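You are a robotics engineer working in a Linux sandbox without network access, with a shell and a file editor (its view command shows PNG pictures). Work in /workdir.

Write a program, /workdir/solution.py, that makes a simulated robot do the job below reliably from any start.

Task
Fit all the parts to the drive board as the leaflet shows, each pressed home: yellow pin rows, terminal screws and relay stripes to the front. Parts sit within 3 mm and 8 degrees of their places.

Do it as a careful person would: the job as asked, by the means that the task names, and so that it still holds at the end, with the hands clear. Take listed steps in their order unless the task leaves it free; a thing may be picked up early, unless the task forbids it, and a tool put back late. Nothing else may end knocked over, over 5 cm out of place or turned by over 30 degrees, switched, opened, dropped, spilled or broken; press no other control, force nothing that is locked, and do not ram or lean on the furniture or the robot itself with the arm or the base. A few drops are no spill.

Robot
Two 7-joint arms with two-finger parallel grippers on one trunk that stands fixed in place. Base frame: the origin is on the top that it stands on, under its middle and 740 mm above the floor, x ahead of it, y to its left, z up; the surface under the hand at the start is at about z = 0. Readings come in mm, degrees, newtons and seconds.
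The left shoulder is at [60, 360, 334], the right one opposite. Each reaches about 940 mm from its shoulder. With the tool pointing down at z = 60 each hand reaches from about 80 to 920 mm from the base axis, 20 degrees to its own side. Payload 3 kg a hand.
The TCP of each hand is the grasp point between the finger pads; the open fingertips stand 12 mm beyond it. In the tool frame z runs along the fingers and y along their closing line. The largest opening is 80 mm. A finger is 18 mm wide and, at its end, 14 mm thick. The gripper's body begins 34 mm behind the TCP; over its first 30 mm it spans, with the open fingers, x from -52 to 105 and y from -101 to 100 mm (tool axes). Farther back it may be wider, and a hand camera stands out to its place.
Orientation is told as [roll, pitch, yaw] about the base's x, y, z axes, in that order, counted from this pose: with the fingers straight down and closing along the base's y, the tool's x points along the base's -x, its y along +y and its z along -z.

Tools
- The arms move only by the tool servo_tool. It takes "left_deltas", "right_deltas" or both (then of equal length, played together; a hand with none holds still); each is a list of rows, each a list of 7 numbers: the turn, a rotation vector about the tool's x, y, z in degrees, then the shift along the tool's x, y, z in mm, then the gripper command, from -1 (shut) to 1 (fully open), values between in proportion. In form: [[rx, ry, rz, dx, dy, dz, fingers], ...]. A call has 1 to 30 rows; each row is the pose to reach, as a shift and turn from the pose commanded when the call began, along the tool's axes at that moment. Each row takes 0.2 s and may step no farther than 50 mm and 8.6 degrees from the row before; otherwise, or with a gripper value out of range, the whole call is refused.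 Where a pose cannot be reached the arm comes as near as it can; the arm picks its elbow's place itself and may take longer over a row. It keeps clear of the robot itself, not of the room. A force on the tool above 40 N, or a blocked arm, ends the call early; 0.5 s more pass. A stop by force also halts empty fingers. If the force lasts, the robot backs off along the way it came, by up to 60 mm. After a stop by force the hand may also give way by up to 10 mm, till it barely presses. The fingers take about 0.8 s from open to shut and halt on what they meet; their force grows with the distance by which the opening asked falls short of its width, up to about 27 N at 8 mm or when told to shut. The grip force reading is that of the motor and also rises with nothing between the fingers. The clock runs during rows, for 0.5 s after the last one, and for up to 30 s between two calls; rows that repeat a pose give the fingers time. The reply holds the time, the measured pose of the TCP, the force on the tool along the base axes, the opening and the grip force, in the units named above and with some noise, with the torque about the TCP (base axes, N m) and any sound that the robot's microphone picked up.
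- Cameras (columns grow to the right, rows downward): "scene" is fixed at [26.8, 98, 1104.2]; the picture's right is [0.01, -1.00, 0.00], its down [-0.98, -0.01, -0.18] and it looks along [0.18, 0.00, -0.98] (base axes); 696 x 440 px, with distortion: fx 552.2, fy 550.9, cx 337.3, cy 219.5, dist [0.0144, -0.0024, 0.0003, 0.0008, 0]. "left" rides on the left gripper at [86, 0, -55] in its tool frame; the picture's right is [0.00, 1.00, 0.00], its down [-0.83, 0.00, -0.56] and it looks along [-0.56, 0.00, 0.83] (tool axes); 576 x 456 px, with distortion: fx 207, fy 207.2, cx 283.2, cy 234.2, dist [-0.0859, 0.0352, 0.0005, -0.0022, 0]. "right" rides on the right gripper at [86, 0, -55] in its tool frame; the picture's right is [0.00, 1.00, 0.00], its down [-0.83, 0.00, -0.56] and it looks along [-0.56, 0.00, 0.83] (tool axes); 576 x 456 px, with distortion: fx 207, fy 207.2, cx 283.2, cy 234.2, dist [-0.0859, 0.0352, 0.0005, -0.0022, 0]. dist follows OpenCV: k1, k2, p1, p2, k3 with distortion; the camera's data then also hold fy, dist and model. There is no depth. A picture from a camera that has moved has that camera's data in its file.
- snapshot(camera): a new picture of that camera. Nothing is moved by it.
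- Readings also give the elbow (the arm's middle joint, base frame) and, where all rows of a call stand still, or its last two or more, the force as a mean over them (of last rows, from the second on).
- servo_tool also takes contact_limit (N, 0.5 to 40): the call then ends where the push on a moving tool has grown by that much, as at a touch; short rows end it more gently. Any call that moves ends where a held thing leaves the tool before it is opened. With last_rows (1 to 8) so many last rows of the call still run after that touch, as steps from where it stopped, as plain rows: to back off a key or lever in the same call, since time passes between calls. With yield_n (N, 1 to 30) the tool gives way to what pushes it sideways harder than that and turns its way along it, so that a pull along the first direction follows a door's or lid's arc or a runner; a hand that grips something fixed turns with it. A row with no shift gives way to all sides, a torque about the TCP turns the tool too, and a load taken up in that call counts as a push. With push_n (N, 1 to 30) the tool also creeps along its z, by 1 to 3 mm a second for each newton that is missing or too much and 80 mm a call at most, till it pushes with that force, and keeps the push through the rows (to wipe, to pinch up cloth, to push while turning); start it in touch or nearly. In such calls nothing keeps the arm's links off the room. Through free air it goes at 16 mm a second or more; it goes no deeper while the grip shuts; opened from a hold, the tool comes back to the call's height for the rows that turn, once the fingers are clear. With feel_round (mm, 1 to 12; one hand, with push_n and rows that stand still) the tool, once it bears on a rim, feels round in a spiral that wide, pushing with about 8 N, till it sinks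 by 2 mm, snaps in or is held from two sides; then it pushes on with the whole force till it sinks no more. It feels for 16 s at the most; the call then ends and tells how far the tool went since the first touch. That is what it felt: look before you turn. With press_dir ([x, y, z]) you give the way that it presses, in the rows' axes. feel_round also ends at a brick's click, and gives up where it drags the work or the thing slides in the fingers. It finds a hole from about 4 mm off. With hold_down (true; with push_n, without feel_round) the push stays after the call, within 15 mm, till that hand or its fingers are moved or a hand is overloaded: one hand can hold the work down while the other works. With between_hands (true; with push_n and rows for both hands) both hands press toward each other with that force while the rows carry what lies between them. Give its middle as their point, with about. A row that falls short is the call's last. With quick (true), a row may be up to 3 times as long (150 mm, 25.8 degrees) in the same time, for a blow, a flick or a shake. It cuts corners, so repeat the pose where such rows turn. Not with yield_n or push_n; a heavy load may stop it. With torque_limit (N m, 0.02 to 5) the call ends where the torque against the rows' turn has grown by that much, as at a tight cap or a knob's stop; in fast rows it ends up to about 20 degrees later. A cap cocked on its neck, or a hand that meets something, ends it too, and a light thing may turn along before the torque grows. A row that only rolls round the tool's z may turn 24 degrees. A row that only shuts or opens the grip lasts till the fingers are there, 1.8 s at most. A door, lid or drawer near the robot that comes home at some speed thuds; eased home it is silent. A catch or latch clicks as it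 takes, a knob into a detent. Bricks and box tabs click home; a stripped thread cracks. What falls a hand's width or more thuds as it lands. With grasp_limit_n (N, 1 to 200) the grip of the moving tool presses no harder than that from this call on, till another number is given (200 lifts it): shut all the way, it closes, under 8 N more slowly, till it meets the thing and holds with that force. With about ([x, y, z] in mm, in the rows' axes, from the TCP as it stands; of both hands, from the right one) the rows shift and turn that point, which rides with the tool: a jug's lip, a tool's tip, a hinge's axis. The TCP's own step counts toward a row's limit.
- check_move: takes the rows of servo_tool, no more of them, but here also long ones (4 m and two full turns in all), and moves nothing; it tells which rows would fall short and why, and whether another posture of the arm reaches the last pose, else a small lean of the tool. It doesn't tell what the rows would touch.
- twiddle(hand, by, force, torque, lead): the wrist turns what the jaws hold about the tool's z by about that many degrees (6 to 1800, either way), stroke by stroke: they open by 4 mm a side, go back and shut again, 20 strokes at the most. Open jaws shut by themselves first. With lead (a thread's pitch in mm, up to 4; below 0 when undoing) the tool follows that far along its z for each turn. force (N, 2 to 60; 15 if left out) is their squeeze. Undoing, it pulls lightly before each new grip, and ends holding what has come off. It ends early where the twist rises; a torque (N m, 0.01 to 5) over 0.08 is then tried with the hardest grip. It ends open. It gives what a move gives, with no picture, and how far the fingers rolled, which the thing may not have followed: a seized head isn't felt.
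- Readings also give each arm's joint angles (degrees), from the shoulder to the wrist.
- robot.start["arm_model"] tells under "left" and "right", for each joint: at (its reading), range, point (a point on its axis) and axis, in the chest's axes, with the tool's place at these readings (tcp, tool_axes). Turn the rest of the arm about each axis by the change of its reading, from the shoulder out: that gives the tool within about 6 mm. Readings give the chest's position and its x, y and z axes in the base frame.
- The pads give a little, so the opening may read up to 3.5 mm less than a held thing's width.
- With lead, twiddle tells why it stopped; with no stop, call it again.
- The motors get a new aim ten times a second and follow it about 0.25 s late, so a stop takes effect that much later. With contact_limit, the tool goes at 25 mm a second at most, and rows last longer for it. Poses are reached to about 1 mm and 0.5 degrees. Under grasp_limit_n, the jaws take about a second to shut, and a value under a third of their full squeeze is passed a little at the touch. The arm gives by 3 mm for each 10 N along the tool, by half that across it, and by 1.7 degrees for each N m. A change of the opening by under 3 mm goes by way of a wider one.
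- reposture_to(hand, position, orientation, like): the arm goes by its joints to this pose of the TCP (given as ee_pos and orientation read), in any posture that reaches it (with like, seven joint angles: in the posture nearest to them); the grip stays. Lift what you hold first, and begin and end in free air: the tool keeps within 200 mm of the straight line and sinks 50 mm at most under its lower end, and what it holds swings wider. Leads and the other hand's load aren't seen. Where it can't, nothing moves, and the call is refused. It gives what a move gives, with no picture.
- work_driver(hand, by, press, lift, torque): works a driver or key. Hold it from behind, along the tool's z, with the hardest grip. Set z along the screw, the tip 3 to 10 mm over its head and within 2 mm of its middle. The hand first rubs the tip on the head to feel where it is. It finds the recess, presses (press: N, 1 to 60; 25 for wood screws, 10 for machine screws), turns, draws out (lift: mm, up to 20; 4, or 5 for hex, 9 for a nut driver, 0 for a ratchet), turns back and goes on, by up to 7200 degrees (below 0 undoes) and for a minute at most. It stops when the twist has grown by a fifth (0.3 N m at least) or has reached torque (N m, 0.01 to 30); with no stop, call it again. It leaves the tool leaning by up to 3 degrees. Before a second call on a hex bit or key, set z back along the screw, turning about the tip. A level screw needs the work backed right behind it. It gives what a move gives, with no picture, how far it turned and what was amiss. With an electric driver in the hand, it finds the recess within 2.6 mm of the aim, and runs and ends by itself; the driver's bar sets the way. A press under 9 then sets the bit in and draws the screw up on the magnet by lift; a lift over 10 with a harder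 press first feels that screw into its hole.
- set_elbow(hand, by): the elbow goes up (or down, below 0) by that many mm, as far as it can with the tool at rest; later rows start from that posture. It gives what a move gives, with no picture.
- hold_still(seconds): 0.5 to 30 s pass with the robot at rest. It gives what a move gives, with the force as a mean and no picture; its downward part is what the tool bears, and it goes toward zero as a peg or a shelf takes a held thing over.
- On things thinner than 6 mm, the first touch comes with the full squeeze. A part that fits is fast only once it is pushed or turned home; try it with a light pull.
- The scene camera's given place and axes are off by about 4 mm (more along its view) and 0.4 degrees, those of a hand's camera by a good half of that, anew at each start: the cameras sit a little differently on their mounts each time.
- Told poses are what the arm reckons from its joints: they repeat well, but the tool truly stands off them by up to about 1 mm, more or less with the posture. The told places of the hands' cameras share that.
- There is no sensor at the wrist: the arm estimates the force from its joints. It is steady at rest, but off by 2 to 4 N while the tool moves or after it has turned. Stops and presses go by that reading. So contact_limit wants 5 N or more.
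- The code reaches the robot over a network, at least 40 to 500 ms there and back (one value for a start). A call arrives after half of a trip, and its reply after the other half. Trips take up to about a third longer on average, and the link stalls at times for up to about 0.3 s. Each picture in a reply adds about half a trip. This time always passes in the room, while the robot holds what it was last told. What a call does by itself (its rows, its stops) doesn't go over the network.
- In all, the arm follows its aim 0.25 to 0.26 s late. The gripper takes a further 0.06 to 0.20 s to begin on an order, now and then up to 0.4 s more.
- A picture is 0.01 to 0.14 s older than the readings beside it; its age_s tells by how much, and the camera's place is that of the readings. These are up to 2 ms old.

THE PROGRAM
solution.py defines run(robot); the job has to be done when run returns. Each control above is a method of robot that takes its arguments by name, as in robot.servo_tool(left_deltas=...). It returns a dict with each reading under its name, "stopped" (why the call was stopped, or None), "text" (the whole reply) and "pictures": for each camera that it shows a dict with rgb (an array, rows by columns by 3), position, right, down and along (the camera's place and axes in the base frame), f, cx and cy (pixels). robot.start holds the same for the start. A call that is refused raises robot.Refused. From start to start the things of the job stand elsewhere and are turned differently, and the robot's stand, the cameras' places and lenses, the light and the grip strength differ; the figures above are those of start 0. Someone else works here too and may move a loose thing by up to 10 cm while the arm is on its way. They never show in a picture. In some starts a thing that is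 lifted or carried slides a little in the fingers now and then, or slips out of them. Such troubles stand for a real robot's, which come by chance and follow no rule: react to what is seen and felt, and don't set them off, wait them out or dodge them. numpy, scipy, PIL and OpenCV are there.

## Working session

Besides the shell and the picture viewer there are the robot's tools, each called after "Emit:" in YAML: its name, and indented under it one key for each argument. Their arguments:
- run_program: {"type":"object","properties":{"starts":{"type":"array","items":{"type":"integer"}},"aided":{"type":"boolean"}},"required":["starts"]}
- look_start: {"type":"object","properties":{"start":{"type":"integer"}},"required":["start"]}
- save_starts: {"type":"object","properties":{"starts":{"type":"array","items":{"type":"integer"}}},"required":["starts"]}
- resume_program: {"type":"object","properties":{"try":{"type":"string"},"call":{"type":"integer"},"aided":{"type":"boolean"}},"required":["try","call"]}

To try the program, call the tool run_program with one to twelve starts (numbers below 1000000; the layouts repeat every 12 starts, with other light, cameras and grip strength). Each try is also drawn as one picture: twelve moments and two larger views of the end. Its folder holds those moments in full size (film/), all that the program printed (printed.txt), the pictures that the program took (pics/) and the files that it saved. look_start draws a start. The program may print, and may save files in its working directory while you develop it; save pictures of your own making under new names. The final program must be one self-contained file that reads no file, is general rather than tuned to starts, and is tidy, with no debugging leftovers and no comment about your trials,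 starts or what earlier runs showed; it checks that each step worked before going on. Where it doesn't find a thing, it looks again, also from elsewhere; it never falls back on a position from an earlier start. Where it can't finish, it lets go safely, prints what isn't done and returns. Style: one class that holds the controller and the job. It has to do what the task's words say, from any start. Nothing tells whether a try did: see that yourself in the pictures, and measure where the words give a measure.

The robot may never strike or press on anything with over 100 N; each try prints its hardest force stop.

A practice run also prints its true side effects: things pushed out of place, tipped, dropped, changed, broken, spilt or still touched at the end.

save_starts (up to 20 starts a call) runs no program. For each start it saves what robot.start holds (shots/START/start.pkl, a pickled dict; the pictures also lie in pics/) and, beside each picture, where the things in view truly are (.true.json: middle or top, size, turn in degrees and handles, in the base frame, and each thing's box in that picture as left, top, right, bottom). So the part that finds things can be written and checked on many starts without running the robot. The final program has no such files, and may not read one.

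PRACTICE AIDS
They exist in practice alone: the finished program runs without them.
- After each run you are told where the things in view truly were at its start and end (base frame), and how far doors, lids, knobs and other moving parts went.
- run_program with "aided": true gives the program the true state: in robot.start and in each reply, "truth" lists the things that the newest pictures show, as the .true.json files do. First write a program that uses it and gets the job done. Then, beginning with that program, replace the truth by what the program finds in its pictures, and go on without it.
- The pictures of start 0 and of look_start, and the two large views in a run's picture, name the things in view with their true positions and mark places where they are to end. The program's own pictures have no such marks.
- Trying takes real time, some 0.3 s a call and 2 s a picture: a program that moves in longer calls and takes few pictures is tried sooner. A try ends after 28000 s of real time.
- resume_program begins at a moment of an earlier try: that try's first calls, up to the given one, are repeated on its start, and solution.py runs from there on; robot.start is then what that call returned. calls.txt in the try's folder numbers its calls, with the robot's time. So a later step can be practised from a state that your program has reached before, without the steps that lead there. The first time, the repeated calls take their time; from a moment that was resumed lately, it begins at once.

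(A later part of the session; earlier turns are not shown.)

```bash
cd /workdir && cat src/k_handle.py
```

```text
    # ------------------------------------------------------------ handling

    def force(self):
        return np.array(self.reading[self.arm.name + '_force'], float)

    def lower(self, goal):
        """Brings the tool gently to a pose, or till it touches something; tells how far short it is."""
        back = unit(self.arm.aim[:3, 3] - goal[:3, 3])
        self.slide(*[shift(back * left) @ goal for left in (8, 5.5, 3.5, 2, 1, 0)], step=5, rest=1, contact_limit=9)
        return (self.tool() - goal)[:3, 3] @ back

    def push(self, depth, force):
        """Pushes down till the tool bears with a force or has sunk by a depth, and eases off. Tells how low it came."""
        top, idle, load = self.tool()[2, 3], self.force(), np.zeros(3)
        give = GIVE * (1 + self.arm.aim[2, 2] ** 2)
        for _ in range(12):
            if load[2] > force or top - self.tool()[2, 3] > depth:
                break
            self.slide(shift(*GIVE * load[:2] / 2, give * (load[2] - force - 2)) @ self.arm.aim, step=.8, rest=2)
            load = self.force() - idle
        lowest = self.tool()
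        self.slide(shift(0, 0, give * max(load[2] - 1, 0)) @ self.arm.aim, step=2)
        return lowest

    def grip(self, opening):
        self.arm.opening = float(opening)
        self.slide()

    def seen_again(self, view, model, pose, doubt, axes=np.eye(4)):
        """The fit of a part that one view shows near a pose, close to the fingers."""
        middle, fingers = carry(pose, model.middle), placed(self.tool(), finger_boxes(round(self.width() + .5)))
        view = Record(**{**vars(view), 'clear': np.ones_like(view.clear)})
        patches = [patch_of(view, middle, model.radius + 8, joined(self.ground(middle), fingers))]
        return judged(model, aligned(model, pose, patches, COARSE + FINE, doubt, axes), patches)

    def pick(self, thing, move):
        model, grasps = thing.model, move.start.grasps
        hover, tool = approach(move.start, move.index)
        self.use(move.arm)
        self.arm.opening = float(move.start.openings[move.index])
        self.go(hover, tool)
        fit = self.seen_again(self.snapshot(), model, thing.pose, (.01, .01, 5, 2, 2, .01))
        if difference(fit.pose, thing.pose)[0] > 3 or fit.edges + fit.colour < .5:
            raise Setback(f'the {model.name} has moved')
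        if self.lower(tool) < 2.5:
            self.grip(0)
            if -3.5 < self.width() - grasps.width[move.index] < 1.5 and self.width() > 1.5:
                off = inverse(tool) @ self.tool()
                gripped = tool @ nudge(np.r_[rotation_vector(off), off[:3, 3]] * (0, 1, 0, 1, 0, 1))
                self.arm.held = Record(thing=thing, model=model, move=move, pose=inverse(gripped) @ move.start.pose)
                thing.boxes = NO_BOXES
            else:
                self.grip(move.start.openings[move.index])
        self.slide(hover, step=6)
        if not self.arm.held:
            raise Setback(f'the fingers missed the {model.name}')

    def check_hold(self, view):
        """Sees how the held part sits in the fingers; tells how far it has slid and turned."""
        held, tool = self.arm.held, self.tool()
        if self.width() < 1.5:
            raise Setback(f'the {held.model.name} has left the fingers')
        sight = unit((carry(held.pose, held.model.middle) - CAMERA[:3, 3]) * (1, 0, 1))
        fit = self.seen_again(view, held.model, tool @ held.pose, (.3, 3, .3, 3, .3, .1), tool @ leaning(Z, sight))
        before, held.pose = held.pose, inverse(tool) @ fit.pose
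        return difference(*[pose @ shift(held.model.middle) for pose in (before, held.pose)])

    def board_offset(self, view):
        """How far the board's print is off its place in a view."""
        normal, pull = np.eye(3) / 4, np.zeros(3)
        for spot, ray in find_labels(view, self.board, 3):
            ray = unit(view.pose[:3, :3] @ ray)
            across = np.eye(3) - np.outer(ray, ray)
            miss = across @ (view.pose[:3, 3] - carry(self.board, spot))
            normal, pull = normal + across / (1 + miss @ miss), pull + miss / (1 + miss @ miss)
        return np.linalg.solve(normal, pull)

    def let_go(self, site):
        held, self.arm.held = self.arm.held, None
        pose = self.tool() @ held.pose
        self.grip(site.openings[held.move.index])
        hover, tool = approach(site, held.move.index)
        self.note(held.thing, pose)
        self.slide(hover @ inverse(tool) @ self.arm.aim, step=8)

    def set_down(self, site):
        held = self.arm.held
        hover, tool = approach(site, held.move.index)
        self.go(hover, tool)
        self.check_hold(self.snapshot())
        sunk = site.corners[:, 2].min() - carry(tool @ held.pose, held.model.corners)[..., 2].min()
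        self.lower(shift(0, 0, sunk - .3) @ tool)
        self.let_go(site)

    def insert(self, site, socket):
        """Feels the held part into its socket."""
        held = self.arm.held
        self.go(*approach(site, held.move.index))
        view = self.snapshot()
        self.check_hold(view)
        home = shift(self.board_offset(view)) @ site.pose
        across = unit(self.arm.aim[:3, 1] * (1, 1, 0))
        for offset in SEARCH:
            over = shift(offset[0] * np.cross(across, Z) + offset[1] * across + (socket.depth + 1.5) * Z)
            over = over @ home @ inverse(held.pose)
            self.slide(shift(0, 0, 2) @ over, step=6, contact_limit=12)
            self.arm.aim = self.tool()
            self.slide(over, rest=3)
            lowest = self.push(socket.depth + 4, 17)
            self.check_hold(self.snapshot())
            if (lowest @ held.pose - home)[2, 3] < socket.depth - 2.5:
                return self.let_go(site)
            self.slide(shift(0, 0, 4) @ self.arm.aim, step=2)
        raise Setback(f'the {held.model.name} does not go into its socket')

    def press(self, thing, socket):
        """Presses a part home with the shut fingertips, and feels how high it stands."""
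        model, home = thing.model, self.home(socket)
        top = model.high[(np.maximum(model.low, -model.high)[:, :2] < 6).all(1), 2].max()
        tools = np.array([home @ shift(0, 0, top + FINGER_END) @ turn(Z, yaw) @ DOWN for yaw in range(0, 360, 30)])
        gaps = tool_gap(tools, hand_boxes(0), self.obstacles(thing), 3)
        _, _, arm, tool = min((self.effort(arm, tool) + 60 * (arm is not self.arm) - 40 * gap, number, arm, tool)
                              for number, (arm, (tool, gap)) in enumerate(itertools.product(self.arms, zip(tools, gaps))))
        self.use(arm)
        arm.opening = 0.
        self.go(shift(0, 0, HOVER) @ tool, tool)
        self.lower(shift(0, 0, max((thing.pose - home)[2, 3], 0) + 2) @ tool)
        proud = (self.push(socket.depth + 5, 26) - tool)[2, 3]
        self.slide(shift(0, 0, HOVER) @ tool, step=10)
        if abs(proud) > 1.8:
            raise Setback(f'the {model.name} stands {proud:.1f} mm off its height')
        thing.socket = socket
        self.note(thing, home, examined=True)

    # ------------------------------------------------------------ the job

    def sits_in(self, thing, socket):
        home = self.home(socket)
        x, y, z = carry(inverse(home), thing.middle) - thing.model.middle
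        return np.hypot(x, y) < 1.8 and z < socket.depth - 1.5 and turned_by(thing.model, thing.pose, home) < 10

    def advance(self, thing, socket):
        """Takes a part one step toward being home in a socket."""
        for other in sorted(self.things, key=lambda other: other is not thing):
            if not other.examined and np.linalg.norm(other.middle - thing.middle) < 35 + other.model.radius:
                self.examine(other)
        if self.sits_in(thing, socket):
            return self.press(thing, socket)
        move = self.plan(thing, socket)
        self.pick(thing, move)
        thing.moves += 1
        return self.insert(move.goal, socket) if move.goal.in_socket else self.set_down(move.goal)

    def recover(self):
        """After a setback, puts back what the hand holds, or notes that it is gone."""
        arm = self.arm
        for _ in range(3):
            with contextlib.suppress(Setback):
                if arm.held:
                    self.slide(rest=3)
                    if self.width() > 1.5:
                        self.set_down(arm.held.move.start)
                    else:
                        self.forget(arm.held.thing, arm.aim[:3, 3])
                        arm.held = None

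    def fill(self, socket):
        """Fits a part to a socket; tells whether that worked."""
        for _ in range(10):
            thing = None
            try:
                thing = min(self.loose(socket.name), key=lambda thing: 100 * (thing.setbacks - thing.moves)
                            + np.linalg.norm(thing.middle - self.home(socket)[:3, 3]))
                self.advance(thing, socket)
                if thing.socket:
                    return True
            except Setback as setback:
                print('Setback:', setback)
                if not thing:
                    break
                thing.setbacks, thing.examined = thing.setbacks + 1, False
                self.recover()
        return False

    def work(self):
        self.survey()
        empty = SOCKETS
        for _ in range(2):
            empty = [socket for socket in empty if not self.fill(socket)]
        self.park()
        for socket in empty:
            print(f'Not done: a {socket.name} is not fitted.')
```

```bash
cd /workdir && cat src/h_motion.py
```

```text
# ---------------------------------------------------------------- the controller and the job

PARKED = np.array([0., -15., 0., 85., 0., 110., 0.])
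JOINT_REACH = np.radians([800., 800., 550., 550., 280., 280., 130.])  # how far a degree of each joint moves the hand
FREE_AIR = 52.  # the gap that the hand keeps when the arm goes by its joints
BODY_GAP = 38.  # the gap that the robot keeps to itself
GIVE = .15  # how far the arm gives across the tool for each newton; along the tool it is twice that
SEARCH = ((0, 0), (2, 0), (-2, 0), (0, 1.3), (0, -1.3), (4, 0), (-4, 0))  # along the pads, and across them


class Setback(Exception):
    """A step that could not be done as planned."""


class Assembler:
    """Finds the parts and fits them, with one arm at work at a time while the other is parked."""

    def __init__(self, robot):
        self.robot, self.reading = robot, robot.start
        self.random = np.random.default_rng(0)
        self.arms = [Record(name=hand, frame=np.eye(4), mount=np.eye(4), calibrated=False, offsets=[],
                            opening=self.reading[hand + '_grip_width'], held=None,
                            lens=lens_of(robot.start['pictures'][hand])) for hand in HANDS]
        for self.arm in self.arms:
            self.arm.aim, self.arm.rest = self.tool(), self.joints()
        self.fixed = joined(FIXED_PARTS, boxes_of([(-45, 45, -30, 30, -50, 10)],
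                                                  camera_pose(robot.start['pictures']['scene'])))
        self.walls = self.clutter = self.supports = NO_BOXES
        self.board = None
        self.things, self.lost_at, self.mistakes = [], {}, {name: [] for name in LOOKS}

    # ------------------------------------------------------------ readings and clearances

    def tool(self):
        """The measured pose of the working hand."""
        pose = shift(np.array(self.reading[self.arm.name + '_ee_pos']))
        angles = self.reading[self.arm.name + '_orientation']
        pose[:3, :3] = Rotation.from_euler('xyz', angles, degrees=True).as_matrix()
        return self.arm.frame @ pose @ DOWN

    def joints(self):
        return np.array(self.reading[self.arm.name + '_joint angles'], float)

    def width(self):
        return self.reading[self.arm.name + '_grip_width']

    def obstacles(self, *but):
        """All that stands in the room, but for some things."""
        return joined(self.fixed, self.walls, self.clutter, self.supports,
                      *[thing.boxes for thing in self.things if not any(thing is other for other in but)])

    def riding(self):
        """The working hand with what it holds, in the tool's frame."""
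        held = self.arm.held
        hand = hand_boxes(round(max(self.arm.opening, self.width())))
        return joined(hand, placed(held.pose, held.model.boxes)) if held else hand

    def slack(self, arm, joints):
        """For N postures, the room that an arm's links have beyond their margins."""
        other = self.arms[arm is self.arms[0]]
        other_tool, other_centres = (a[0] for a in arm_shape(other.name, other.rest))
        tools, centres = arm_shape(arm.name, joints)
        links = centres[:, SPHERE_LINK >= 1], SPHERE_RADIUS[SPHERE_LINK >= 1]
        body = joined(placed(other_tool, HAND_BODY), ARM_FEET)
        to_body = np.min([sphere_gaps(*links, body).min((1, 2)), tool_gap(tools, HAND_BODY, body, 60) + 12,
                          spheres_gap(*links, other_centres, SPHERE_RADIUS), own_gap(tools, centres),
                          hand_to_spheres(tools, HAND_BODY, other_centres, SPHERE_RADIUS)], 0)
        to_room = sphere_gaps(*links, joined(self.fixed, self.walls, self.clutter, self.supports)).min((1, 2))
        return np.minimum(to_body - BODY_GAP, to_room - 14)

    def ease(self, arm, joints, poses):
        """For N postures, how easily the arm follows the tool through some poses, and the postures it ends in.

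        The ease is below zero where it can't follow.
        """
        track, keeps_up = followed(arm.name, joints, between(poses, 20., 7.))
        slack = self.slack(arm, track.reshape(-1, 7)).reshape(len(joints), -1).min(1)
        return np.where(keeps_up, np.minimum(slack, joint_room(track).min((1, 2)) - 1), -99), track[:, -1]

    def postures_at(self, arm, pose):
        """The postures in which an arm can hold a pose and the effort of each, the easiest first."""
        joints = postures(arm.name, pose)
        joints = joints[::len(joints) // 60 + 1]
        ease = np.minimum(self.slack(arm, joints), joint_room(joints).min(1)) if len(joints) else np.zeros(0)
        joints, ease = joints[ease > 0], ease[ease > 0]
        effort = strain(joints, ease) + .25 * np.linalg.norm(joints - self.reading[arm.name + '_joint angles'], axis=1)
        return joints[np.argsort(effort)], np.sort(effort)

    def effort(self, arm, pose):
        return self.postures_at(arm, pose)[1].min(initial=np.inf)

    def postures_for(self, arm, poses):
        """The postures from which an arm can pass through some poses and the strain of each, the easiest first."""
        ends = self.postures_at(arm, poses[-1])[0]
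        ends = np.concatenate([ends[:3], ends[3:30:3]])
        if not len(ends):
            return ends, np.zeros(0)
        ease, joints = self.ease(arm, ends, [poses[-1], *poses[::-1]])
        joints, strains = joints[ease > 0], strain(ends, ease)[ease > 0]
        return joints[np.argsort(strains)], np.sort(strains)

    def in_free_air(self, pose, riding):
        """Poses near a given one at which the hand is well clear of everything, the nearest first."""
        ways = unit(np.array([Z, Z - pose[:3, 2], *[Z + turn(Z, angle)[:3, 0] * lean
                                                    for lean in (.7, 2) for angle in range(0, 360, 45)]]))
        lengths = np.arange(0, 250, 8.)
        tools = np.array([shift(way * length) @ pose for way in ways for length in lengths])
        gaps = tool_gap(tools, riding, self.obstacles(), FREE_AIR + 1).reshape(len(ways), -1)
        usable = (gaps > FREE_AIR) & (np.minimum.accumulate(gaps, 1) >= np.minimum(gaps[:, :1] - .5, 5))
        ends = sorted((row.argmax() + 2 * (k > 0), k * len(lengths) + row.argmax())
                      for k, row in enumerate(usable) if row.any())
        return [tools[index] for _, index in ends[:1 if gaps[0, 0] > FREE_AIR else 4]]

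    # ------------------------------------------------------------ moving

    def slide(self, *goals, step=30., rest=0, **options):
        """Moves the tool along straight lines. With a contact limit, it tells whether the tool met something."""
        arm = self.arm
        poses = list(between([arm.aim, *(goals or [arm.aim])], step, 6.))
        poses += poses[-1:] * rest
        for first in range(0, len(poses), 28):
            moves = inverse(arm.aim) @ poses[first:first + 28]
            rows = np.array([[*rotation_vector(move), *move[:3, 3], min(arm.opening / 40 - 1, 1)] for move in moves])
            self.reading = self.robot.servo_tool(**{arm.name + '_deltas': rows.tolist()}, **options)
            arm.aim = self.tool() if self.reading['stopped'] else arm.aim @ moves[-1]
            if self.reading['stopped']:
                if 'contact_limit' not in options:
                    raise Setback(f"the {arm.name} arm stopped: {self.reading['stopped']}")
                return True
        return False

    def is_clear(self, way):
        """Whether the hand keeps a gap along a way, which may be narrow only toward a narrow end."""
        tools = np.array([way[0], *between(way, 6., 3.)])
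        gaps = tool_gap(tools, self.riding(), self.obstacles(), 12)
        steps = np.arange(len(gaps))
        return (gaps >= np.minimum(np.minimum(gaps[0] + steps, gaps[-1] + steps[::-1]) - 2, 10)).all()

    def go(self, *poses):
        """Brings the tool to the first of some poses, in a posture from which it can follow the others."""
        arm, goal = self.arm, poses[0]
        heights = max(arm.aim[2, 3], goal[2, 3]) + np.array([0, 25, 60])
        ways = [[arm.aim, goal]] + [[arm.aim, *[shift(0, 0, z - end[2, 3]) @ end for end in (arm.aim, goal)], goal]
                                    for z in heights]
        way = next(filter(self.is_clear, ways), None)
        present = np.inf
        if way:
            ease, end = self.ease(arm, self.joints()[None], [*way, *poses[1:]])
            present = strain(end, ease)[0] if ease[0] > 0 else np.inf
        if present > 45 and self.go_round(poses, easier_than=present - 35):
            way = [arm.aim, goal] if max(difference(arm.aim, goal)) > 2 else [arm.aim]
        elif present == np.inf:
            raise Setback(f'the {arm.name} arm finds no way there')
        if way[1:]:
            self.slide(*way[1:])
        for _ in range(2):
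            if max(difference(arm.aim, self.tool())) < 2:
                return
            arm.aim = self.tool()
            if max(difference(arm.aim, goal)) < 10:
                self.slide(goal)
            else:
                break
        raise Setback(f'the {arm.name} arm fell short')

    def go_round(self, poses, easier_than):
        """Brings the arm by its joints to free air near the first of some poses, if that suits them better."""
        for entry in self.in_free_air(poses[0], self.riding()):
            joints, strains = self.postures_for(self.arm, [entry, *poses])
            if any(self.swing(posture) for posture in joints[strains < easier_than][:2]):
                return True
        return False

    def swing(self, posture):
        """Brings the arm to a posture through free air; tells whether there was a way."""
        arm = self.arm
        present = self.ease(arm, self.joints()[None], [arm.aim, arm.aim])[0][0]
        for exit_ in self.in_free_air(arm.aim, self.riding()):
            (ease,), (last,) = self.ease(arm, self.joints()[None], [arm.aim, exit_])
            if ease >= min(present, 0) - 5:
                break
        else:
            return False
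        route = self.route(last, posture)
        if route and difference(arm.aim, exit_)[0] > 1:
            self.slide(exit_)
        for node in route:
            count = int(np.abs((node - last)[:6]).max() // 70) + 1
            for joints in np.linspace(last, node, count + 1)[1:]:
                pose = arm_shape(arm.name, joints)[0][0] @ DOWN
                angles = Rotation.from_matrix(pose[:3, :3]).as_euler('xyz', degrees=True)
                try:
                    self.reading = self.robot.reposture_to(hand=arm.name, position=pose[:3, 3].tolist(),
                                                           orientation=angles.tolist(), like=joints.tolist())
                except self.robot.Refused as refusal:
                    raise Setback(f'the {arm.name} arm did not move: {refusal}') from None
                arm.aim = self.tool() if self.reading['stopped'] else arm.frame @ pose @ DOWN
                if self.reading['stopped']:
                    raise Setback(f"the {arm.name} arm stopped: {self.reading['stopped']}")
            last = node
        return bool(route)

    def route(self, start, goal):
        """Postures that lead from one to another in straight moves of the joints; none if no way is found."""
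        riding, obstacles, ends = self.riding(), self.obstacles(), np.array([start, goal])

        def room(joints, gap):
            tools = arm_shape(self.arm.name, joints)[0]
            return np.min([self.slack(self.arm, joints) - 8, tool_gap(tools, riding, obstacles, gap + 1) - gap,
                           -100 * tools[:, 2, 2]], 0)

        def free(a, b):
            way = np.linspace(a, b, int(np.linalg.norm((b - a) * JOINT_REACH) / 15) + 2)
            away = np.linalg.norm((way[:, None] - ends) * JOINT_REACH, axis=-1)
            allowed = np.minimum(0, (tight + away / 25).min(1))
            return all((room(way[::every], 40) >= allowed[::every]).all() for every in (8, 1))

        tight = np.minimum(room(ends, 40), 0) - 1
        if free(start, goal):
            return [goal]
        trees = [[[start]], [[goal]]]
        for attempt in range(300):
            mine, other = trees[attempt % 2], trees[1 - attempt % 2]
            aim = self.random.dirichlet((1, 1, 1)) @ [start, goal, PARKED]
            aim = np.clip(aim + self.random.normal(size=7) * min(50, 5 + attempt / 3), JOINT_LOW + 8, JOINT_HIGH - 8)
            branch = min(mine, key=lambda way: np.linalg.norm((way[-1] - aim) * JOINT_REACH))
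            nodes = branch[-1] + np.outer((1, .5, .2), aim - branch[-1])
            node = next((node for node in nodes[room(nodes, FREE_AIR) > 0] if free(branch[-1], node)), None)
            if node is None:
                continue
            mine.append(branch + [node])
            twin = min(other, key=lambda way: np.linalg.norm((way[-1] - node) * JOINT_REACH))
            if free(node, twin[-1]):
                way, short, at = (mine[-1] + twin[::-1])[::-1 if attempt % 2 else 1], [], 0
                while at < len(way) - 1:
                    at = next(k for k in range(len(way) - 1, at, -1) if k == at + 1 or free(way[at], way[k]))
                    short.append(way[at])
                return short
        return []

    def park(self):
        if np.abs(self.joints() - PARKED).max() > 15 and not self.swing(PARKED):
            raise Setback(f'the {self.arm.name} arm finds no way to its parking place')
        self.arm.rest = self.joints()

    def use(self, arm):
        if arm is not self.arm:
            self.park()
            self.arm = arm
```

```bash
cd /workdir && cat src/i_look.py
```

```text
    # ------------------------------------------------------------ looking

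    def snapshot(self, picture=None):
        """A view from the working hand's camera."""
        arm = self.arm
        picture = picture or self.robot.snapshot(camera=arm.name)['pictures'][arm.name]
        told = camera_pose(picture)
        arm.offsets.append((told - inverse(arm.frame) @ self.tool() @ CAMERA)[:3, 3])
        told = shift(-np.mean(arm.offsets, 0)) @ told
        view = Record(hand=arm.name, rgb=np.ascontiguousarray(picture['rgb']), lens=arm.lens, told=told,
                      pose=arm.frame @ told @ arm.mount, clear=clear_of_hand(arm.lens, round(self.width())))
        spheres = [arm_shape(hand, self.reading[hand + '_joint angles'])[1][0] for hand in HANDS]
        return masked(view, FIXED_PARTS, spheres)

    def viewpoints(self, point, distance, earlier, field, lowest, subject):
        """Free poses of the tool whose camera shows a point, each with its worth, the best first."""
        random, count = self.random, 1200
        angles = random.uniform((-180, -25, -25), (180, 38, 25), (count, 3))
        tools = np.tile(self.arm.aim, (count, 1, 1))
        tools[200:, :3, :3] = Rotation.from_euler('ZYX', angles[200:] * (1, -1, 1), True).as_matrix() @ DOWN[:3, :3]
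        rays = unit(np.c_[random.uniform(-field, field, (count, 2)) * (1, .5) - (0, .3), np.ones(count)])
        sides = -np.einsum('nij,nj->ni', (tools @ CAMERA)[:, :3, :3], rays)
        distances = distance * (1 + .7 * random.random(count) ** 3)
        tools[:, :3, 3] += point + sides * distances[:, None] - (tools @ CAMERA)[:, :3, 3]
        gaps = tool_gap(tools, hand_boxes(0), self.obstacles(), 40)
        usable = (sides[:, 2] > np.sin(np.radians(lowest))) & (gaps > 14)
        tools, sides, distances, gaps = tools[usable], sides[usable], distances[usable], gaps[usable]
        spots = point + np.array([(7, 0, 1), (-7, 0, 1), (0, 7, 1), (0, -7, 1), (0, 0, 4)])[:, None]
        shown = (ray_reach(spots, sides + 0 * spots, self.obstacles(subject)) > distances).mean(0)
        seen_from = np.array([-Z] + [unit(view.pose[:3, 3] - point) for view in earlier])
        novelty = np.minimum(np.degrees(np.arccos(np.clip(sides @ seen_from.T, -1, 1))).min(1), 65)
        worth = novelty + 100 * shown + gaps / 2 - 80 * distances / distance
        return [(tools[index], worth[index]) for index in np.argsort(-worth) if shown[index] > .3]

    def look_at(self, point, distance, earlier=(), field=.75, lowest=30, subject=None, arms=None):
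        """A view of a point from about a distance, from a side that earlier views haven't shown.

        The point is seen within a field about the picture's clear middle, from higher than the lowest angle.
        """
        viewpoints, choices = self.viewpoints(point, distance, earlier, field, lowest, subject), []
        for arm in arms or [self.arm]:
            costs = ((.4 * self.effort(arm, tool) + 12 * (arm is not self.arm) - worth, arm, tool)
                     for tool, worth in viewpoints)
            choices += itertools.islice((choice for choice in costs if choice[0] < np.inf), 40)
        for _, arm, tool in sorted(choices, key=lambda choice: choice[0])[:8]:
            with contextlib.suppress(Setback):
                self.use(arm)
                arm.opening = 0.
                self.go(tool)
                return self.snapshot()
        raise Setback('no camera can get a view')

    def arms_for(self, point):
        """Both arms, first the one that reaches a point more easily."""
        def awkwardness(arm):
            reach = np.linalg.norm((point - carry(MIRROR[arm.name], SHOULDER))[:2])
            return max(3 * (260 - reach), reach - 700, 0) + 15 * (arm is not self.arm)
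        return sorted(self.arms, key=awkwardness)

    def sweep(self, xs, ys, height):
        """Views from a height, over as many points of a grid as the cameras can get at."""
        views, points = [], [np.array([x, y, height - 100.]) for x in xs for y in ys]
        while points:
            nearest = np.argmin([np.linalg.norm(point - self.arm.aim[:3, 3])
                                 + 1e4 * (self.arms_for(point)[0] is not self.arm) for point in points])
            point = points.pop(nearest)
            with contextlib.suppress(Setback):
                self.use(self.arms_for(point)[0])
                views.append(self.look_at(point, 100, field=.1, lowest=80))
        return views

    def calibrate(self):
        """Sets the working arm and its camera right by the board's print; the first arm sets the board right."""
        arm, views = self.arm, []
        for number, aim in enumerate(3 * [(-55, -35), (-50, 30), (0, 0), (50, 35), (55, -30)] * 2):
            with contextlib.suppress(Setback):
                views.append(self.look_at(carry(self.board, (*aim, 24)), 98, views, field=.3, lowest=48))
            if number % 10 == 9:
                told_aim = inverse(arm.frame) @ arm.aim
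                for reach in (16, 4, 3):
                    arm.frame, arm.mount, agreed = calibration(views, self.board, reach)
                    if not any(other.calibrated for other in self.arms):
                        level = shift(*arm.frame[:2, 3], 0) @ turn(Z, rotation_vector(arm.frame)[2])
                        self.board, arm.frame = inverse(level) @ self.board, inverse(level) @ arm.frame
                    for view in views:
                        view.pose = arm.frame @ view.told @ arm.mount
                arm.aim, arm.calibrated = arm.frame @ told_aim, agreed >= 50
                if arm.calibrated:
                    return
        raise Setback(f"the {arm.name} camera cannot read the board's print")

    def map_table(self, views):
        for view in views:
            arm = self.arms[HANDS.index(view.hand)]
            view.pose = arm.frame @ view.told @ arm.mount
        self.walls, self.pads = find_walls(views), find_pads(views)
        self.supports = joined(self.pads, placed(self.board, joined(BOARD_BOXES, SOCKET_BOXES)))
        walls = tuple(array[1:] for array in self.walls)
        self.clutter = find_clutter(views, joined(FIXED_PARTS, walls, self.supports))
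        self.bare = find_bare(views, self.pads, joined(FIXED_PARTS, walls, self.supports, self.clutter))

    def overview(self):
        """Maps the room from high above."""
        views = []
        for self.arm in self.arms:
            views.append(self.snapshot(self.robot.start['pictures'][self.arm.name]))
        self.walls = find_walls(views)
        for self.arm in self.arms:
            self.arm.opening = 0.
            self.slide(shift(0, 0, max(TALLEST + 70 - self.arm.aim[2, 3], 0)) @ self.arm.aim, rest=3)
            self.park()
            views.append(self.snapshot())
        self.walls = find_walls(views)
        far, left = (self.walls[0][k + 1, k, 3] - self.walls[1][k + 1, k] for k in (0, 1))
        self.clutter = boxes_of([(220, 1500, -1500, 1500, 0, TALLEST)])
        for height in (TALLEST + 130, TALLEST + 200):
            views += self.sweep((220, far - 130), np.linspace(-330, left - 170, 4), height)
            self.board = find_board(views)
            if self.board is not None:
                break
        else:
            raise Setback('the drive board is not to be seen')
        self.map_table(views)
        return views

    def survey(self):
        """Maps the room, sets the cameras right, and maps it again from nearer, with the parts."""
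        views = self.overview()
        self.clutter = joined(self.clutter, boxes_of([(100, 1500, -1500, 1500, 0, PARTS_HEIGHT)]))
        for arm in self.arms_for(self.arm.aim[:3, 3]):
            self.use(arm)
            self.calibrate()
        near = self.sweep_table()
        self.map_table(views + near)
        self.take_stock(near)

    def sweep_table(self, offset=0):
        x, y = self.board[:2, 3] + offset
        return self.sweep(x + np.array([-210, -40, 120]), y + np.array([-400, -230, -60, 110, 270]), 230)

    # ------------------------------------------------------------ keeping track of the parts

    def note(self, thing, pose, examined=False):
        """Notes where a thing is; till it is examined, it is given a wider berth."""
        poses, halves = placed(pose, thing.model.boxes)
        thing.pose, thing.middle, thing.examined = pose, carry(pose, thing.model.middle), examined
        thing.boxes = poses, halves + (0 if examined else 5)

    def forget(self, thing, point):
        self.things = [other for other in self.things if other is not thing]
        self.lost_at[thing.model.name] = point

    def ground(self, point):
        return within_reach(joined(self.walls, self.supports, FIXED_PARTS), point, 60)

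    def take_stock(self, views):
        """Notes those of the missing parts that some views show."""
        hiding, sockets = joined(self.fixed, self.clutter), placed(self.board, SOCKET_BOXES)

        def taken(point, things):
            return any(np.linalg.norm((point - thing.middle)[:2]) < thing.model.radius for thing in things)

        for name, (points, plainness) in sightings(views, self.board, hiding).items():
            wanted = sum(socket.name == name for socket in SOCKETS) - sum(t.model.name == name for t in self.things)
            plainness -= 1.5 * covered(points, sockets, 10) + covered(points, self.clutter, 0)
            plainness -= 2 * sum(np.linalg.norm((points - spot)[:, :2], axis=1) < 20 for spot in self.mistakes[name])
            fits = []
            for index in np.argsort(-plainness)[:24 if wanted else 0]:
                point = points[index]
                showing = nearest_views(views, point, joined(hiding, self.walls, self.supports))
                if showing and not taken(point, self.things):
                    fit = glimpsed(model_of(name), showing, point, self.ground(point), self.random)
                    fit.merit += plainness[index]
                    fits += [] if taken(fit.middle, self.things + fits) else [fit]
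                if len(fits) >= wanted + 2 and sum(fit.merit > 3.5 for fit in fits) >= wanted:
                    break
            for fit in sorted((fit for fit in fits if fit.merit > 1.2), key=lambda fit: -fit.merit)[:wanted]:
                self.things.append(Record(model=fit.model, socket=None, moves=0, setbacks=0))
                self.note(self.things[-1], fit.pose)

    def loose(self, name):
        """The parts of a kind that aren't fitted yet. If none is known, it looks for one, near by and then all over."""
        for number in range(3):
            things = [thing for thing in self.things if thing.model.name == name and not thing.socket]
            if name in self.lost_at:
                x, y, _ = self.lost_at.pop(name)
                self.take_stock(self.sweep((x - 70, x + 50), (y - 70, y + 70), 190))
            elif things:
                return things
            elif number < 2:
                self.take_stock(self.sweep_table(self.random.uniform(-40, 40, 2)))
        raise Setback(f'no {name} is to be seen')

    def examine(self, thing):
        """Finds a thing's pose from close by."""
        views, middle = [], thing.middle
        for count in (3, 5):
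            while len(views) < count:
                point = np.maximum(middle, (-np.inf, -np.inf, 4))
                views.append(self.look_at(point, 85, views, subject=thing, arms=self.arms))
            middle = glimpsed(thing.model, views[-4:], middle, self.ground(middle), self.random).middle
            fit = fitted(thing.model, views[-4:], middle, self.ground(middle), self.random)
            moved, middle = np.linalg.norm(carry(fit.pose, fit.model.middle) - middle), carry(fit.pose, fit.model.middle)
            if fit.edges + fit.colour < .6 or (fit.edges + fit.colour > 1.2 and fit.rival < .85 and moved < 7):
                break
        if fit.edges + fit.colour < 1:
            self.mistakes[thing.model.name].append(thing.middle)
            self.forget(thing, thing.middle)
            raise Setback(f'the {thing.model.name} is not where it was seen')
        self.note(thing, fit.pose, examined=True)
```

```bash
cd /workdir && cat src/e_vision.py src/d_parts.py
```

```text
# ---------------------------------------------------------------- telling colours apart

HUE_BINS, LIGHT_BINS = 72, 12
HUE_STEP, LIGHT_STEP, DARK = .02, .28, 30.


def hue_of(rgb):
    red, green, blue = np.moveaxis(np.asarray(rgb, np.float32), -1, 0)
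    light = red + green + blue + DARK
    return (red - green) / light, ((red + green) / 2 - blue) / light, np.log(light / DARK)


def colour_bins(rgb):
    a, b, light = hue_of(rgb)
    index = (a / HUE_STEP + HUE_BINS / 2, b / HUE_STEP + HUE_BINS / 2, light / LIGHT_STEP)
    return np.ravel_multi_index([i.astype(int) for i in index], (HUE_BINS, HUE_BINS, LIGHT_BINS), mode='clip')


def colour_shares(rgb):
    """The share that every colour bin has of some pixels."""
    counts = np.bincount(colour_bins(rgb), minlength=HUE_BINS ** 2 * LIGHT_BINS).astype(np.float32)
    return ndimage.gaussian_filter(counts.reshape(HUE_BINS, HUE_BINS, LIGHT_BINS), (1, 1, .8)).ravel() / (len(rgb) + 1)


@functools.cache
def colour_chances():
    """For each of the parts' colours, the chance of every colour bin, in any light and with any sheen."""
    luck = np.random.default_rng(0).normal(size=(50000, 6))
    light = .35 * np.exp(.6 * luck[:, :1] + .04 * luck[:, 1:4])
    sheen = 22 * np.exp(luck[:, 4:5] + (.12 + .3 * luck[:, 5:]) * (1, 0, -.4))
    return np.array([colour_shares(np.minimum((rgb + sheen) * light, 255)) for rgb in COLOURS.values()])


def colour_evidence(rgb, surroundings):
    """For each of the parts' colours, how much likelier every pixel is that colour than its surroundings."""
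    bins, rare = colour_bins(rgb), 3e-5
    return np.clip(np.log((colour_chances()[:, bins] + rare) / (colour_shares(surroundings)[bins] + 2 * rare)), -2, 2)


# ---------------------------------------------------------------- finding a part's pose

COARSE, FINE = (3., 2.2, 2.2, 1.5), (1.3,) * 3 + (.7,) * 4  # the blur, in pixels, of each round of aligning


def cast(patch, pose, low, high, depth):
    """Draws boxes of a frame into the patch's depths; returns the number of the face at each pixel, or -1."""
    to_boxes = (inverse(pose) @ patch.pose).astype(np.float32)
    corners = carry(inverse(to_boxes), (low + high)[:, None] / 2 + CORNERS * (high - low)[:, None] / 2)
    pixels = corners[..., :2] / np.maximum(corners[..., 2:], 1e-3) * patch.focal + patch.half
    frames = np.clip(np.c_[pixels.min(1), pixels.max(1) + 1], 0, len(depth)).astype(int)
    inverted = 1 / (np.tensordot(to_boxes[:3, :3], patch.rays, 1) + np.float32(1e-9))
    low, high = ((bound - to_boxes[:3, 3]).astype(np.float32)[..., None, None] for bound in (low, high))
    faces = np.full(depth.shape, -1)
    for index, (x0, y0, x1, y1) in enumerate(frames):
        if x0 < x1 and y0 < y1:
            a, b = low[index] * inverted[:, y0:y1, x0:x1], high[index] * inverted[:, y0:y1, x0:x1]
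            enters = np.minimum(a, b)
            enter = enters.max(0)
            hit = (enter < np.minimum(np.maximum(a, b).min(0), depth[y0:y1, x0:x1])) & (enter > 0)
            np.copyto(depth[y0:y1, x0:x1], enter, where=hit)
            np.copyto(faces[y0:y1, x0:x1], 3 * index + np.where(enters[2] == enter, 2, enters[1] == enter), where=hit)
    return faces


def patch_of(view, middle, radius, others, step=.42):
    """What a view shows round a point, as if the camera were aimed at it, with the depth of known boxes."""
    along = middle - view.pose[:3, 3]
    distance, half = np.linalg.norm(along), int(radius / step)
    right = unit(np.cross(view.pose[:3, :3] @ (.3, 1, 0), along))
    patch = Record(pose=view.pose.copy(), half=half, step=step, focal=distance / step)
    patch.pose[:3, :3] = np.column_stack([right, np.cross(unit(along), right), unit(along)])
    rows, columns = (np.indices((2 * half + 1,) * 2) - half) / patch.focal
    patch.rays = np.array([columns, rows, np.ones_like(rows)], np.float32)
    pixels = project(view, carry(patch.pose, np.moveaxis(patch.rays, 0, -1)))
    patch.rgb = cv2.remap(view.rgb, pixels.astype(np.float32), None, cv2.INTER_CUBIC, borderMode=cv2.BORDER_REPLICATE)
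    patch.valid = in_sight(view, pixels)
    patch.tone = np.sqrt(patch.rgb + np.float32(12))
    patch.softness = max(.5, .7 / np.linalg.norm(pixels[half, half] - pixels[half, half + 1]))
    wide = project(view, carry(patch.pose, np.moveaxis(patch.rays[:, ::2, ::2], 0, -1) * (1.5, 1.5, 1)))
    ring = (np.hypot(rows, columns)[::2, ::2] * patch.focal > .55 * half) & in_sight(view, wide)
    patch.evidence = colour_evidence(blurred(patch.rgb, .7), sample(view.rgb, wide)[ring]) * patch.valid
    patch.depth = np.full(rows.shape, 1e4, np.float32)
    patch.regions = np.zeros(rows.shape, int)
    for pose, size in zip(*others):
        faces = cast(patch, pose, -size[None], size[None], patch.depth)
        patch.regions[faces >= 0] = faces[faces >= 0] + patch.regions.max() + 1
    patch.regions = np.unique(patch.regions, return_inverse=True)[1].reshape(rows.shape)
    return patch


def blurred(image, spread):
    return cv2.GaussianBlur(image, None, spread)


def colour_scores(model, rotations, middles, patches, maps):
    """For many poses of a part, the evidence of its colours where it would be seen."""
    scores, spots = 0., (model.spots - model.middle).T
    for patch, evidence in zip(patches, maps):
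        axes, away = patch.pose[:3, :3].astype(np.float32), (middles - patch.pose[:3, 3]).astype(np.float32)
        local = (axes.T @ rotations) @ spots + (away @ axes)[..., None]
        scale = np.float32(patch.focal) / local[:, 2]
        column, row = (np.clip(local[:, i] * scale + (patch.half + .5), 0, 2 * patch.half).astype(int) for i in (0, 1))
        pixel = row * len(patch.depth) + column
        sight = (np.einsum('nij,ni->nj', rotations, away) @ SIGHTS.T).argmin(1)
        seen = evidence.take(model.spot_colours * patch.depth.size + pixel)
        scores = scores + dot(model.shown[sight], np.where(local[:, 2] < patch.depth.take(pixel) + 2, seen, -.7))
    return scores / len(patches)


def likely_poses(model, patches, middle, random, count, resting):
    """The poses near a point that best explain the colours seen, among those that rest level or among all."""
    rotations = np.array([(turn(Z, yaw) @ leaning(up, Z))[:3, :3] for up in model.rests for yaw in range(0, 360, 20)]
                         if resting else Rotation.random(250, random).as_matrix(), np.float32)
    middles = np.tile(middle, (len(rotations), 1))
    for stage, (reach, swing, kept) in enumerate(((2, 10, 100), (1.2, 7, 40), (.8, 4, 24), (.4, 2.5, count))):
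        maps = [np.array([blurred(layer, reach / patch.step * .6) for layer in patch.evidence]) for patch in patches]
        if stage == 0:
            spots = middle + random.uniform(-8, 8, (600, 3))
            scores = colour_scores(model, rotations[random.integers(len(rotations), size=600)], spots, patches, maps)
            middles[:] = np.median(spots[np.argsort(-scores)[:12]], 0)
        tries = max(4, 500 // len(rotations))
        for _ in range(4):
            steps = random.normal(size=(len(rotations), tries, 6)) * random.uniform(.3, 1, (len(rotations), tries, 1))
            steps[:, 0] = steps[..., :2 * resting] = 0
            turns = Rotation.from_rotvec(steps.reshape(-1, 6)[:, :3] * swing, degrees=True).as_matrix()
            rotations = turns.astype(np.float32) @ rotations.repeat(tries, 0)
            middles = (middles[:, None] + steps[..., 3:] * reach).reshape(-1, 3)
            scores = colour_scores(model, rotations, middles, patches, maps)
            best = scores.reshape(-1, tries).argmax(1) + np.arange(0, len(scores), tries)
            rotations, middles, scores = rotations[best], middles[best], scores[best]
        order = np.argsort(-scores)
        alike = np.einsum('aij,bij->ab', rotations[order], rotations[order]) > 1 + 2 * np.cos(np.radians(20))
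        order = order[~np.tril(alike, -1).any(1)][:kept]
        rotations, middles = rotations[order], middles[order]
    poses = np.tile(np.eye(4), (len(middles), 1, 1))
    poses[:, :3, :3], poses[:, :3, 3] = rotations, middles - rotations @ model.middle
    return poses


def painted(tone, valid, regions):
    """A patch as it would look with these regions, each in the smoothly changing tone that it shows."""
    cell, count = 5, regions.max() + 1
    rims = cv2.morphologyEx(regions.astype(np.uint8), cv2.MORPH_GRADIENT, np.ones((3, 3), np.uint8)) > 0
    cells = np.arange(len(regions)) // cell
    size = cells[-1] + 1
    slots = ((cells[:, None] * size + cells) * count + regions).ravel()
    weights = (np.where(rims, .15, 1.) * valid + 1e-4).ravel()
    sums = [np.bincount(slots, weights * layer, size * size * count) for layer in (1, *tone.reshape(len(slots), -1).T)]
    sums = [blurred(layer.reshape(size, size, count).astype(np.float32), 1.3).ravel()[slots] for layer in sums]
    return (np.stack(sums[1:], -1) / sums[0][:, None]).reshape(tone.shape)


def drawn(model, pose, patch):
    """The part's colour at each pixel (or -1), the depths, and the patch's regions with the part in it."""
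    depth = patch.depth + np.float32(1.5)
    faces = cast(patch, pose, model.low, model.high, depth)
    kinds = np.unique(model.colours, return_inverse=True)[1]
    regions = np.where(faces < 0, patch.regions, patch.regions.max() + 1 + 3 * kinds[faces // 3] + faces % 3)
    return np.where(faces < 0, -1, model.colours[faces // 3]), depth, regions


def aligned(model, pose, patches, spreads, doubt, axes=np.eye(4)):
    """Moves a pose till the part's edges lie on those seen. The doubt holds it back, round and along some axes."""
    moved, hold = np.zeros(6), np.diag(1 / np.square(doubt))
    for spread in spreads:
        curvature, slope = hold.copy(), -hold @ moved
        pivot = shift(carry(pose, model.middle) - axes[:3, 3]) @ axes
        for patch in patches:
            colours, depth, regions = drawn(model, pose, patch)
            tone = np.dstack([patch.tone, .5 * patch.evidence[model.colours[0]]])
            guess = painted(tone, patch.valid, regions)
            np.maximum(guess[..., 3], .5, out=guess[..., 3], where=colours == model.colours[0])
            np.minimum(guess[..., 3], 0, out=guess[..., 3], where=colours < 0)
            guess = blurred(guess, np.hypot(spread, patch.softness))
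            window = np.ones((2 * int(spread + patch.softness + .8) + 1,) * 2, np.uint8)
            nearest = cv2.erode(np.where(colours < 0, np.float32(1e5), depth), window)
            used = (nearest < cv2.erode(patch.depth, window) + 1.5) & patch.valid
            if used.sum() < 50:
                continue
            miss = (blurred(tone, spread) - guess)[used]
            across, down = (cv2.Sobel(guess, -1, *way, scale=1 / 8)[used] for way in ((1, 0), (0, 1)))
            rays, distance = patch.rays[:, used].T, nearest[used][:, None]
            to_pivot = inverse(pivot) @ patch.pose
            pull = np.stack([-across, -down, across * rays[:, :1] + down * rays[:, 1:2]], -1)
            pull = (pull * (patch.focal / distance)[..., None]) @ to_pivot[:3, :3].T
            arms = np.radians(carry(to_pivot, rays * distance))[:, None]
            rates = np.concatenate([np.cross(arms, pull), pull], -1)
            squares = dot(miss, miss)
            weights = 1 / (squares + 4 * np.median(squares) + .5 * (dot(across, across) + dot(down, down)) + .01)
            weighted = (rates * weights[:, None, None] / 30).reshape(-1, 6).T
            curvature += weighted @ rates.reshape(-1, 6)
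            slope += weighted @ miss.ravel() * 1.6
        step = np.linalg.solve(curvature, slope)
        step /= max(1, np.abs(step / (5, 5, 5, 1, 1, 1)).max())
        moved += step
        pose = pivot @ nudge(step) @ inverse(pivot) @ pose
    return pose


def judged(model, pose, patches):
    """How well a pose explains the patches, by edges and by colours; it should neither float nor sink."""
    edges = colour = area = 0.
    for patch in patches:
        colours, _, regions = drawn(model, pose, patch)
        seen = blurred(patch.tone, .7)
        misses = [seen - blurred(painted(patch.tone, patch.valid, split), np.hypot(.7, patch.softness))
                  for split in (patch.regions, regions)]
        without, with_part = (np.log(dot(miss, miss) + .3) for miss in misses)
        edges += (without - with_part)[patch.valid].sum()
        shown = (colours >= 0) & patch.valid
        colour += np.take_along_axis(patch.evidence, colours[None], 0)[0][shown].sum()
        area += shown.sum()
    return Record(model=model, pose=pose, edges=edges / (area + 50), colour=colour / (area + 50),
                  score=(edges + colour) * patches[0].step ** 2 / len(patches))


def glimpsed(model, views, middle, others, random):
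    """A rough fit of a part that lies somewhere near a point, with its merit."""
    patches = [patch_of(view, middle, model.radius + 12, others, .9) for view in views]
    poses = [aligned(model, pose, patches, (1.5, 1.5, 1, .7), (.01 if resting else 10,) * 2 + (30, 10, 10, 10))
             for resting in (True, False) for pose in likely_poses(model, patches, middle, random, 1 + resting, resting)]
    best = max((judged(model, pose, patches) for pose in poses), key=lambda fit: fit.score)
    best.middle = carry(best.pose, model.middle)
    best.merit = best.score / model.shown.sum(1).mean() * np.clip(.3 + best.colour / 4, .1, .5)
    return best


def turned_by(model, a, b):
    """The angle between two poses of a part, less a half turn where that makes no difference."""
    return min(difference(a, b @ twin)[1] for twin in model.twins)


def fitted(model, views, middle, others, random):
    """The best fit of a part that lies near a point, with the share of its score that a rival pose gets."""
    patches = [patch_of(view, middle, model.radius + 8, others) for view in views]

    def fit_from(pose, resting, spreads):
        pose = aligned(model, pose, patches, spreads, (.01 if resting else 30,) * 2 + (30, 10, 10, 10))
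        fit, above = judged(model, pose, patches), carry(pose, model.middle) + 3 * Z
        gap = tool_gap(pose[None], model.blocks, others)[0]
        height = carry(pose, model.corners)[..., 2].min() - above[2] + ray_reach(above, -Z, others)
        amiss = max(gap - 2, -gap - 2 - model.stem * (pose[2, 2] > .9), 0)
        fit.resting = bool(resting and height < 2)
        fit.score += abs(fit.score) * (.12 * fit.resting - .03 * amiss)
        return fit

    fits = [fit_from(pose, resting, COARSE) for count, resting in ((10, True), (4, False))
            for pose in likely_poses(model, patches, middle, random, count, resting)]
    fits.sort(key=lambda fit: -fit.score)
    fits = [fit_from(fit.pose, fit.resting, FINE) for fit in fits[:3]]
    best = max(fits, key=lambda fit: fit.score)
    fits += [fit_from(best.pose @ about(model.middle, turn(Z, 180)), best.resting, FINE), fit_from(best.pose, False, FINE)]
    best = max(fits, key=lambda fit: fit.score)
    rivals = [fit.score for fit in fits if turned_by(model, fit.pose, best.pose) > 35]
    best.rival = max(rivals, default=0) / max(best.score, 1)
    return best


# ---------------------------------------------------------------- the parts
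# A part's frame lies in the middle of its lower end and is turned like the board's when it is fitted.
# Its looks are rows of (colour, x0, x1, y0, y1, z0, z1).

COLOURS = dict(
    blue=(20, 63, 154), purple=(102, 35, 138), beige=(215, 190, 155), red=(150, 12, 10), yellow=(200, 145, 25),
    orange=(225, 98, 18), green=(65, 158, 78), black=(36, 33, 32), silver=(210, 198, 185), gold=(150, 115, 60))
PITCH = 2.54


def block(colour, x, y, length, width, z0, z1):
    return colour, x - length / 2, x + length / 2, y - width / 2, y + width / 2, z0, z1


def module(colour, length, rows, pins, *fittings):
    looks = [block(colour, 0, 0, length, rows + PITCH, 8.5, 10.1)]
    for strip, y in (('yellow', -rows / 2), ('black', rows / 2)):
        looks += [block(strip, 0, y, pins * PITCH, 2.3, *heights) for heights in ((6, 8.5), (10.1, 10.9))]
        looks += [block('gold', (pin - (pins - 1) / 2) * PITCH, y, .7, .7, 0, 6) for pin in range(pins)]
    return looks + [block(*fitting) for fitting in fittings]


def plug(colour, poles):
    looks = [block(colour, 0, 0, poles * 5 - .2, 12, 8, 20), block(colour, 0, -1, poles * 5 - 1.6, 5, 0, 8),
             block(colour, 0, 2.5, poles * 5 - 4.6, 2, 0, 8)]
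    for x in (np.arange(poles) - (poles - 1) / 2) * 5:
        looks += [block('silver', x, -6.3, 3, .8, 13.2, 16), block('black', x, 1.35, 3, 4.3, 20, 20.05),
                  block('silver', x, 2.3, 2.6, 1.4, 20, 20.1)]
    return looks


def fuse(colour):
    return [block(colour, 0, 0, 18.5, 3.9, 6.5, 17.2), block(colour, 0, 0, 18.5, 5.3, 17.2, 18.7),
            block('silver', -4.6, 0, 5.2, .6, 0, 6.5), block('silver', 4.6, 0, 5.2, .6, 0, 6.5)]


def relay():
    return [block('black', 0, 0, 15.2, 22.8, 9, 35), block('silver', 0, -8, 13.5, 4.8, 35, 35.1),
            block('silver', 0, 7.5, 6.3, .8, 0, 9), block('silver', 0, .5, 6.3, .8, 0, 9),
            block('gold', -4.5, -7, .8, 4.8, 0, 9), block('gold', 4.5, -7, .8, 4.8, 0, 9),
            *[block('silver', x, y, length, 3.5, 35, 35.1) for x, length in ((-2.5, 4.8), (3.4, 2.4)) for y in (0, 5.6)]]


LOOKS = {  # those that are easiest to tell come first
    'green terminal plug': plug('green', 3),
    'blue processor module': module('blue', 45, 22.86, 16, ('black', 2, 0, 9, 9, 10.1, 11.5),
                                    ('silver', -19.4, 0, 7.4, 9, 10.1, 13), ('silver', -9, 3.9, 3.7, 3.4, 10.1, 11.3)),
    'purple gyro module': module('purple', 21, 15.24, 7, ('black', -4, 0, 4.1, 4.6, 10.1, 11)),
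    'blue blade fuse': fuse('blue'), 'yellow blade fuse': fuse('yellow'), 'orange terminal plug': plug('orange', 2),
    'white radio module': module('beige', 30, 17.78, 10, ('silver', -5, 0, 16, 12.2, 10.1, 12.5)),
    'red blade fuse': fuse('red'), 'black relay': relay(),
    'red driver module': module('red', 20.6, 12.7, 8, ('silver', -2, 0, 9, 9, 10.1, 12.7),
                                *[('silver', 2 * fin - 2, 0, 1, 9, 12.7, 22.3) for fin in range(-2, 3)],
                                ('silver', 7.2, 0, 2.7, 2.7, 10.1, 11.4))}


def spread_directions(count):
    height = 1 - (2 * np.arange(count) + 1) / count
    angle = np.arange(count) * np.pi * (3 - np.sqrt(5))
    return np.column_stack([np.sqrt(1 - height ** 2) * f(angle) for f in (np.cos, np.sin)] + [height])


SIGHTS = spread_directions(150)


def rests_of(corners):
    """The directions that point up when a body rests on level ground; its corners are told from its centre."""
    planes = np.unique(ConvexHull(corners).equations.round(3), axis=0)
    feet = -planes[:, :3] * planes[:, 3:]
    ups = -unit(planes[(feet @ planes[:, :3].T + planes[:, 3]).max(1) < .05, :3])
    ups = ups[np.argsort(-(ups @ corners.T).min(1))]
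    return ups[~np.tril(ups @ ups.T > .99, -1).any(1)]


@functools.cache
def model_of(name):
    """A part's blocks, and spots on its surface with the area that each shows from every side."""
    looks = LOOKS[name]
    spans = np.array([row[1:] for row in looks], np.float32).reshape(-1, 3, 2)
    low, high = spans[..., 0], spans[..., 1]
    model = Record(name=name, low=low, high=high, middle=(low.min(0) + high.max(0)) / 2,
                   colours=np.array([list(COLOURS).index(row[0]) for row in looks]),
                   corners=(low + high)[:, None] / 2 + CORNERS * (high - low)[:, None] / 2)
    model.radius = np.linalg.norm(model.corners - model.middle, axis=-1).max()
    model.boxes = boxes_of(np.c_[low.min(0), high.max(0)])
    model.blocks = boxes_of(spans)
    model.twins = [np.eye(4)] + [turn(Z, 180)] * ('fuse' in name)
    model.stem = 0 if 'module' in name else low[0, 2]  # how far it may stand in a pad's slot
    model.centre = np.average((low + high) / 2, 0, (high - low).prod(1))
    model.rests = rests_of(model.corners.reshape(-1, 3) - model.centre)
    spots = []
    for index, axis, side in itertools.product(range(len(looks)), range(3), (-1, 1)):
        size = high[index] - low[index]
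        counts = np.where(np.arange(3) == axis, 1, np.ceil(size / (model.radius / 6.5))).astype(int)
        shares = (np.indices(counts).reshape(3, -1).T + .5) / counts
        shares[:, axis] = .5 + .51 * side
        area = size.prod() / size[axis] / len(shares)
        if np.median(size) > 1 and area > .5:
            spots += [(low[index] + share * size, side * area * np.eye(3)[axis], index) for share in shares]
    spots, normals, owners = (np.array(column) for column in zip(*spots))
    shown = np.maximum(SIGHTS @ normals.T, 0)
    for index in set(owners):
        enter, leave = ray_spans(spots, SIGHTS[:, None], low[index], high[index])
        shown[enter < leave] = 0
    seen = shown.any(0)
    model.spots, model.shown = spots[seen].astype(np.float32), shown[:, seen].astype(np.float32)
    model.spot_colours = model.colours[owners[seen]]
    return model
```

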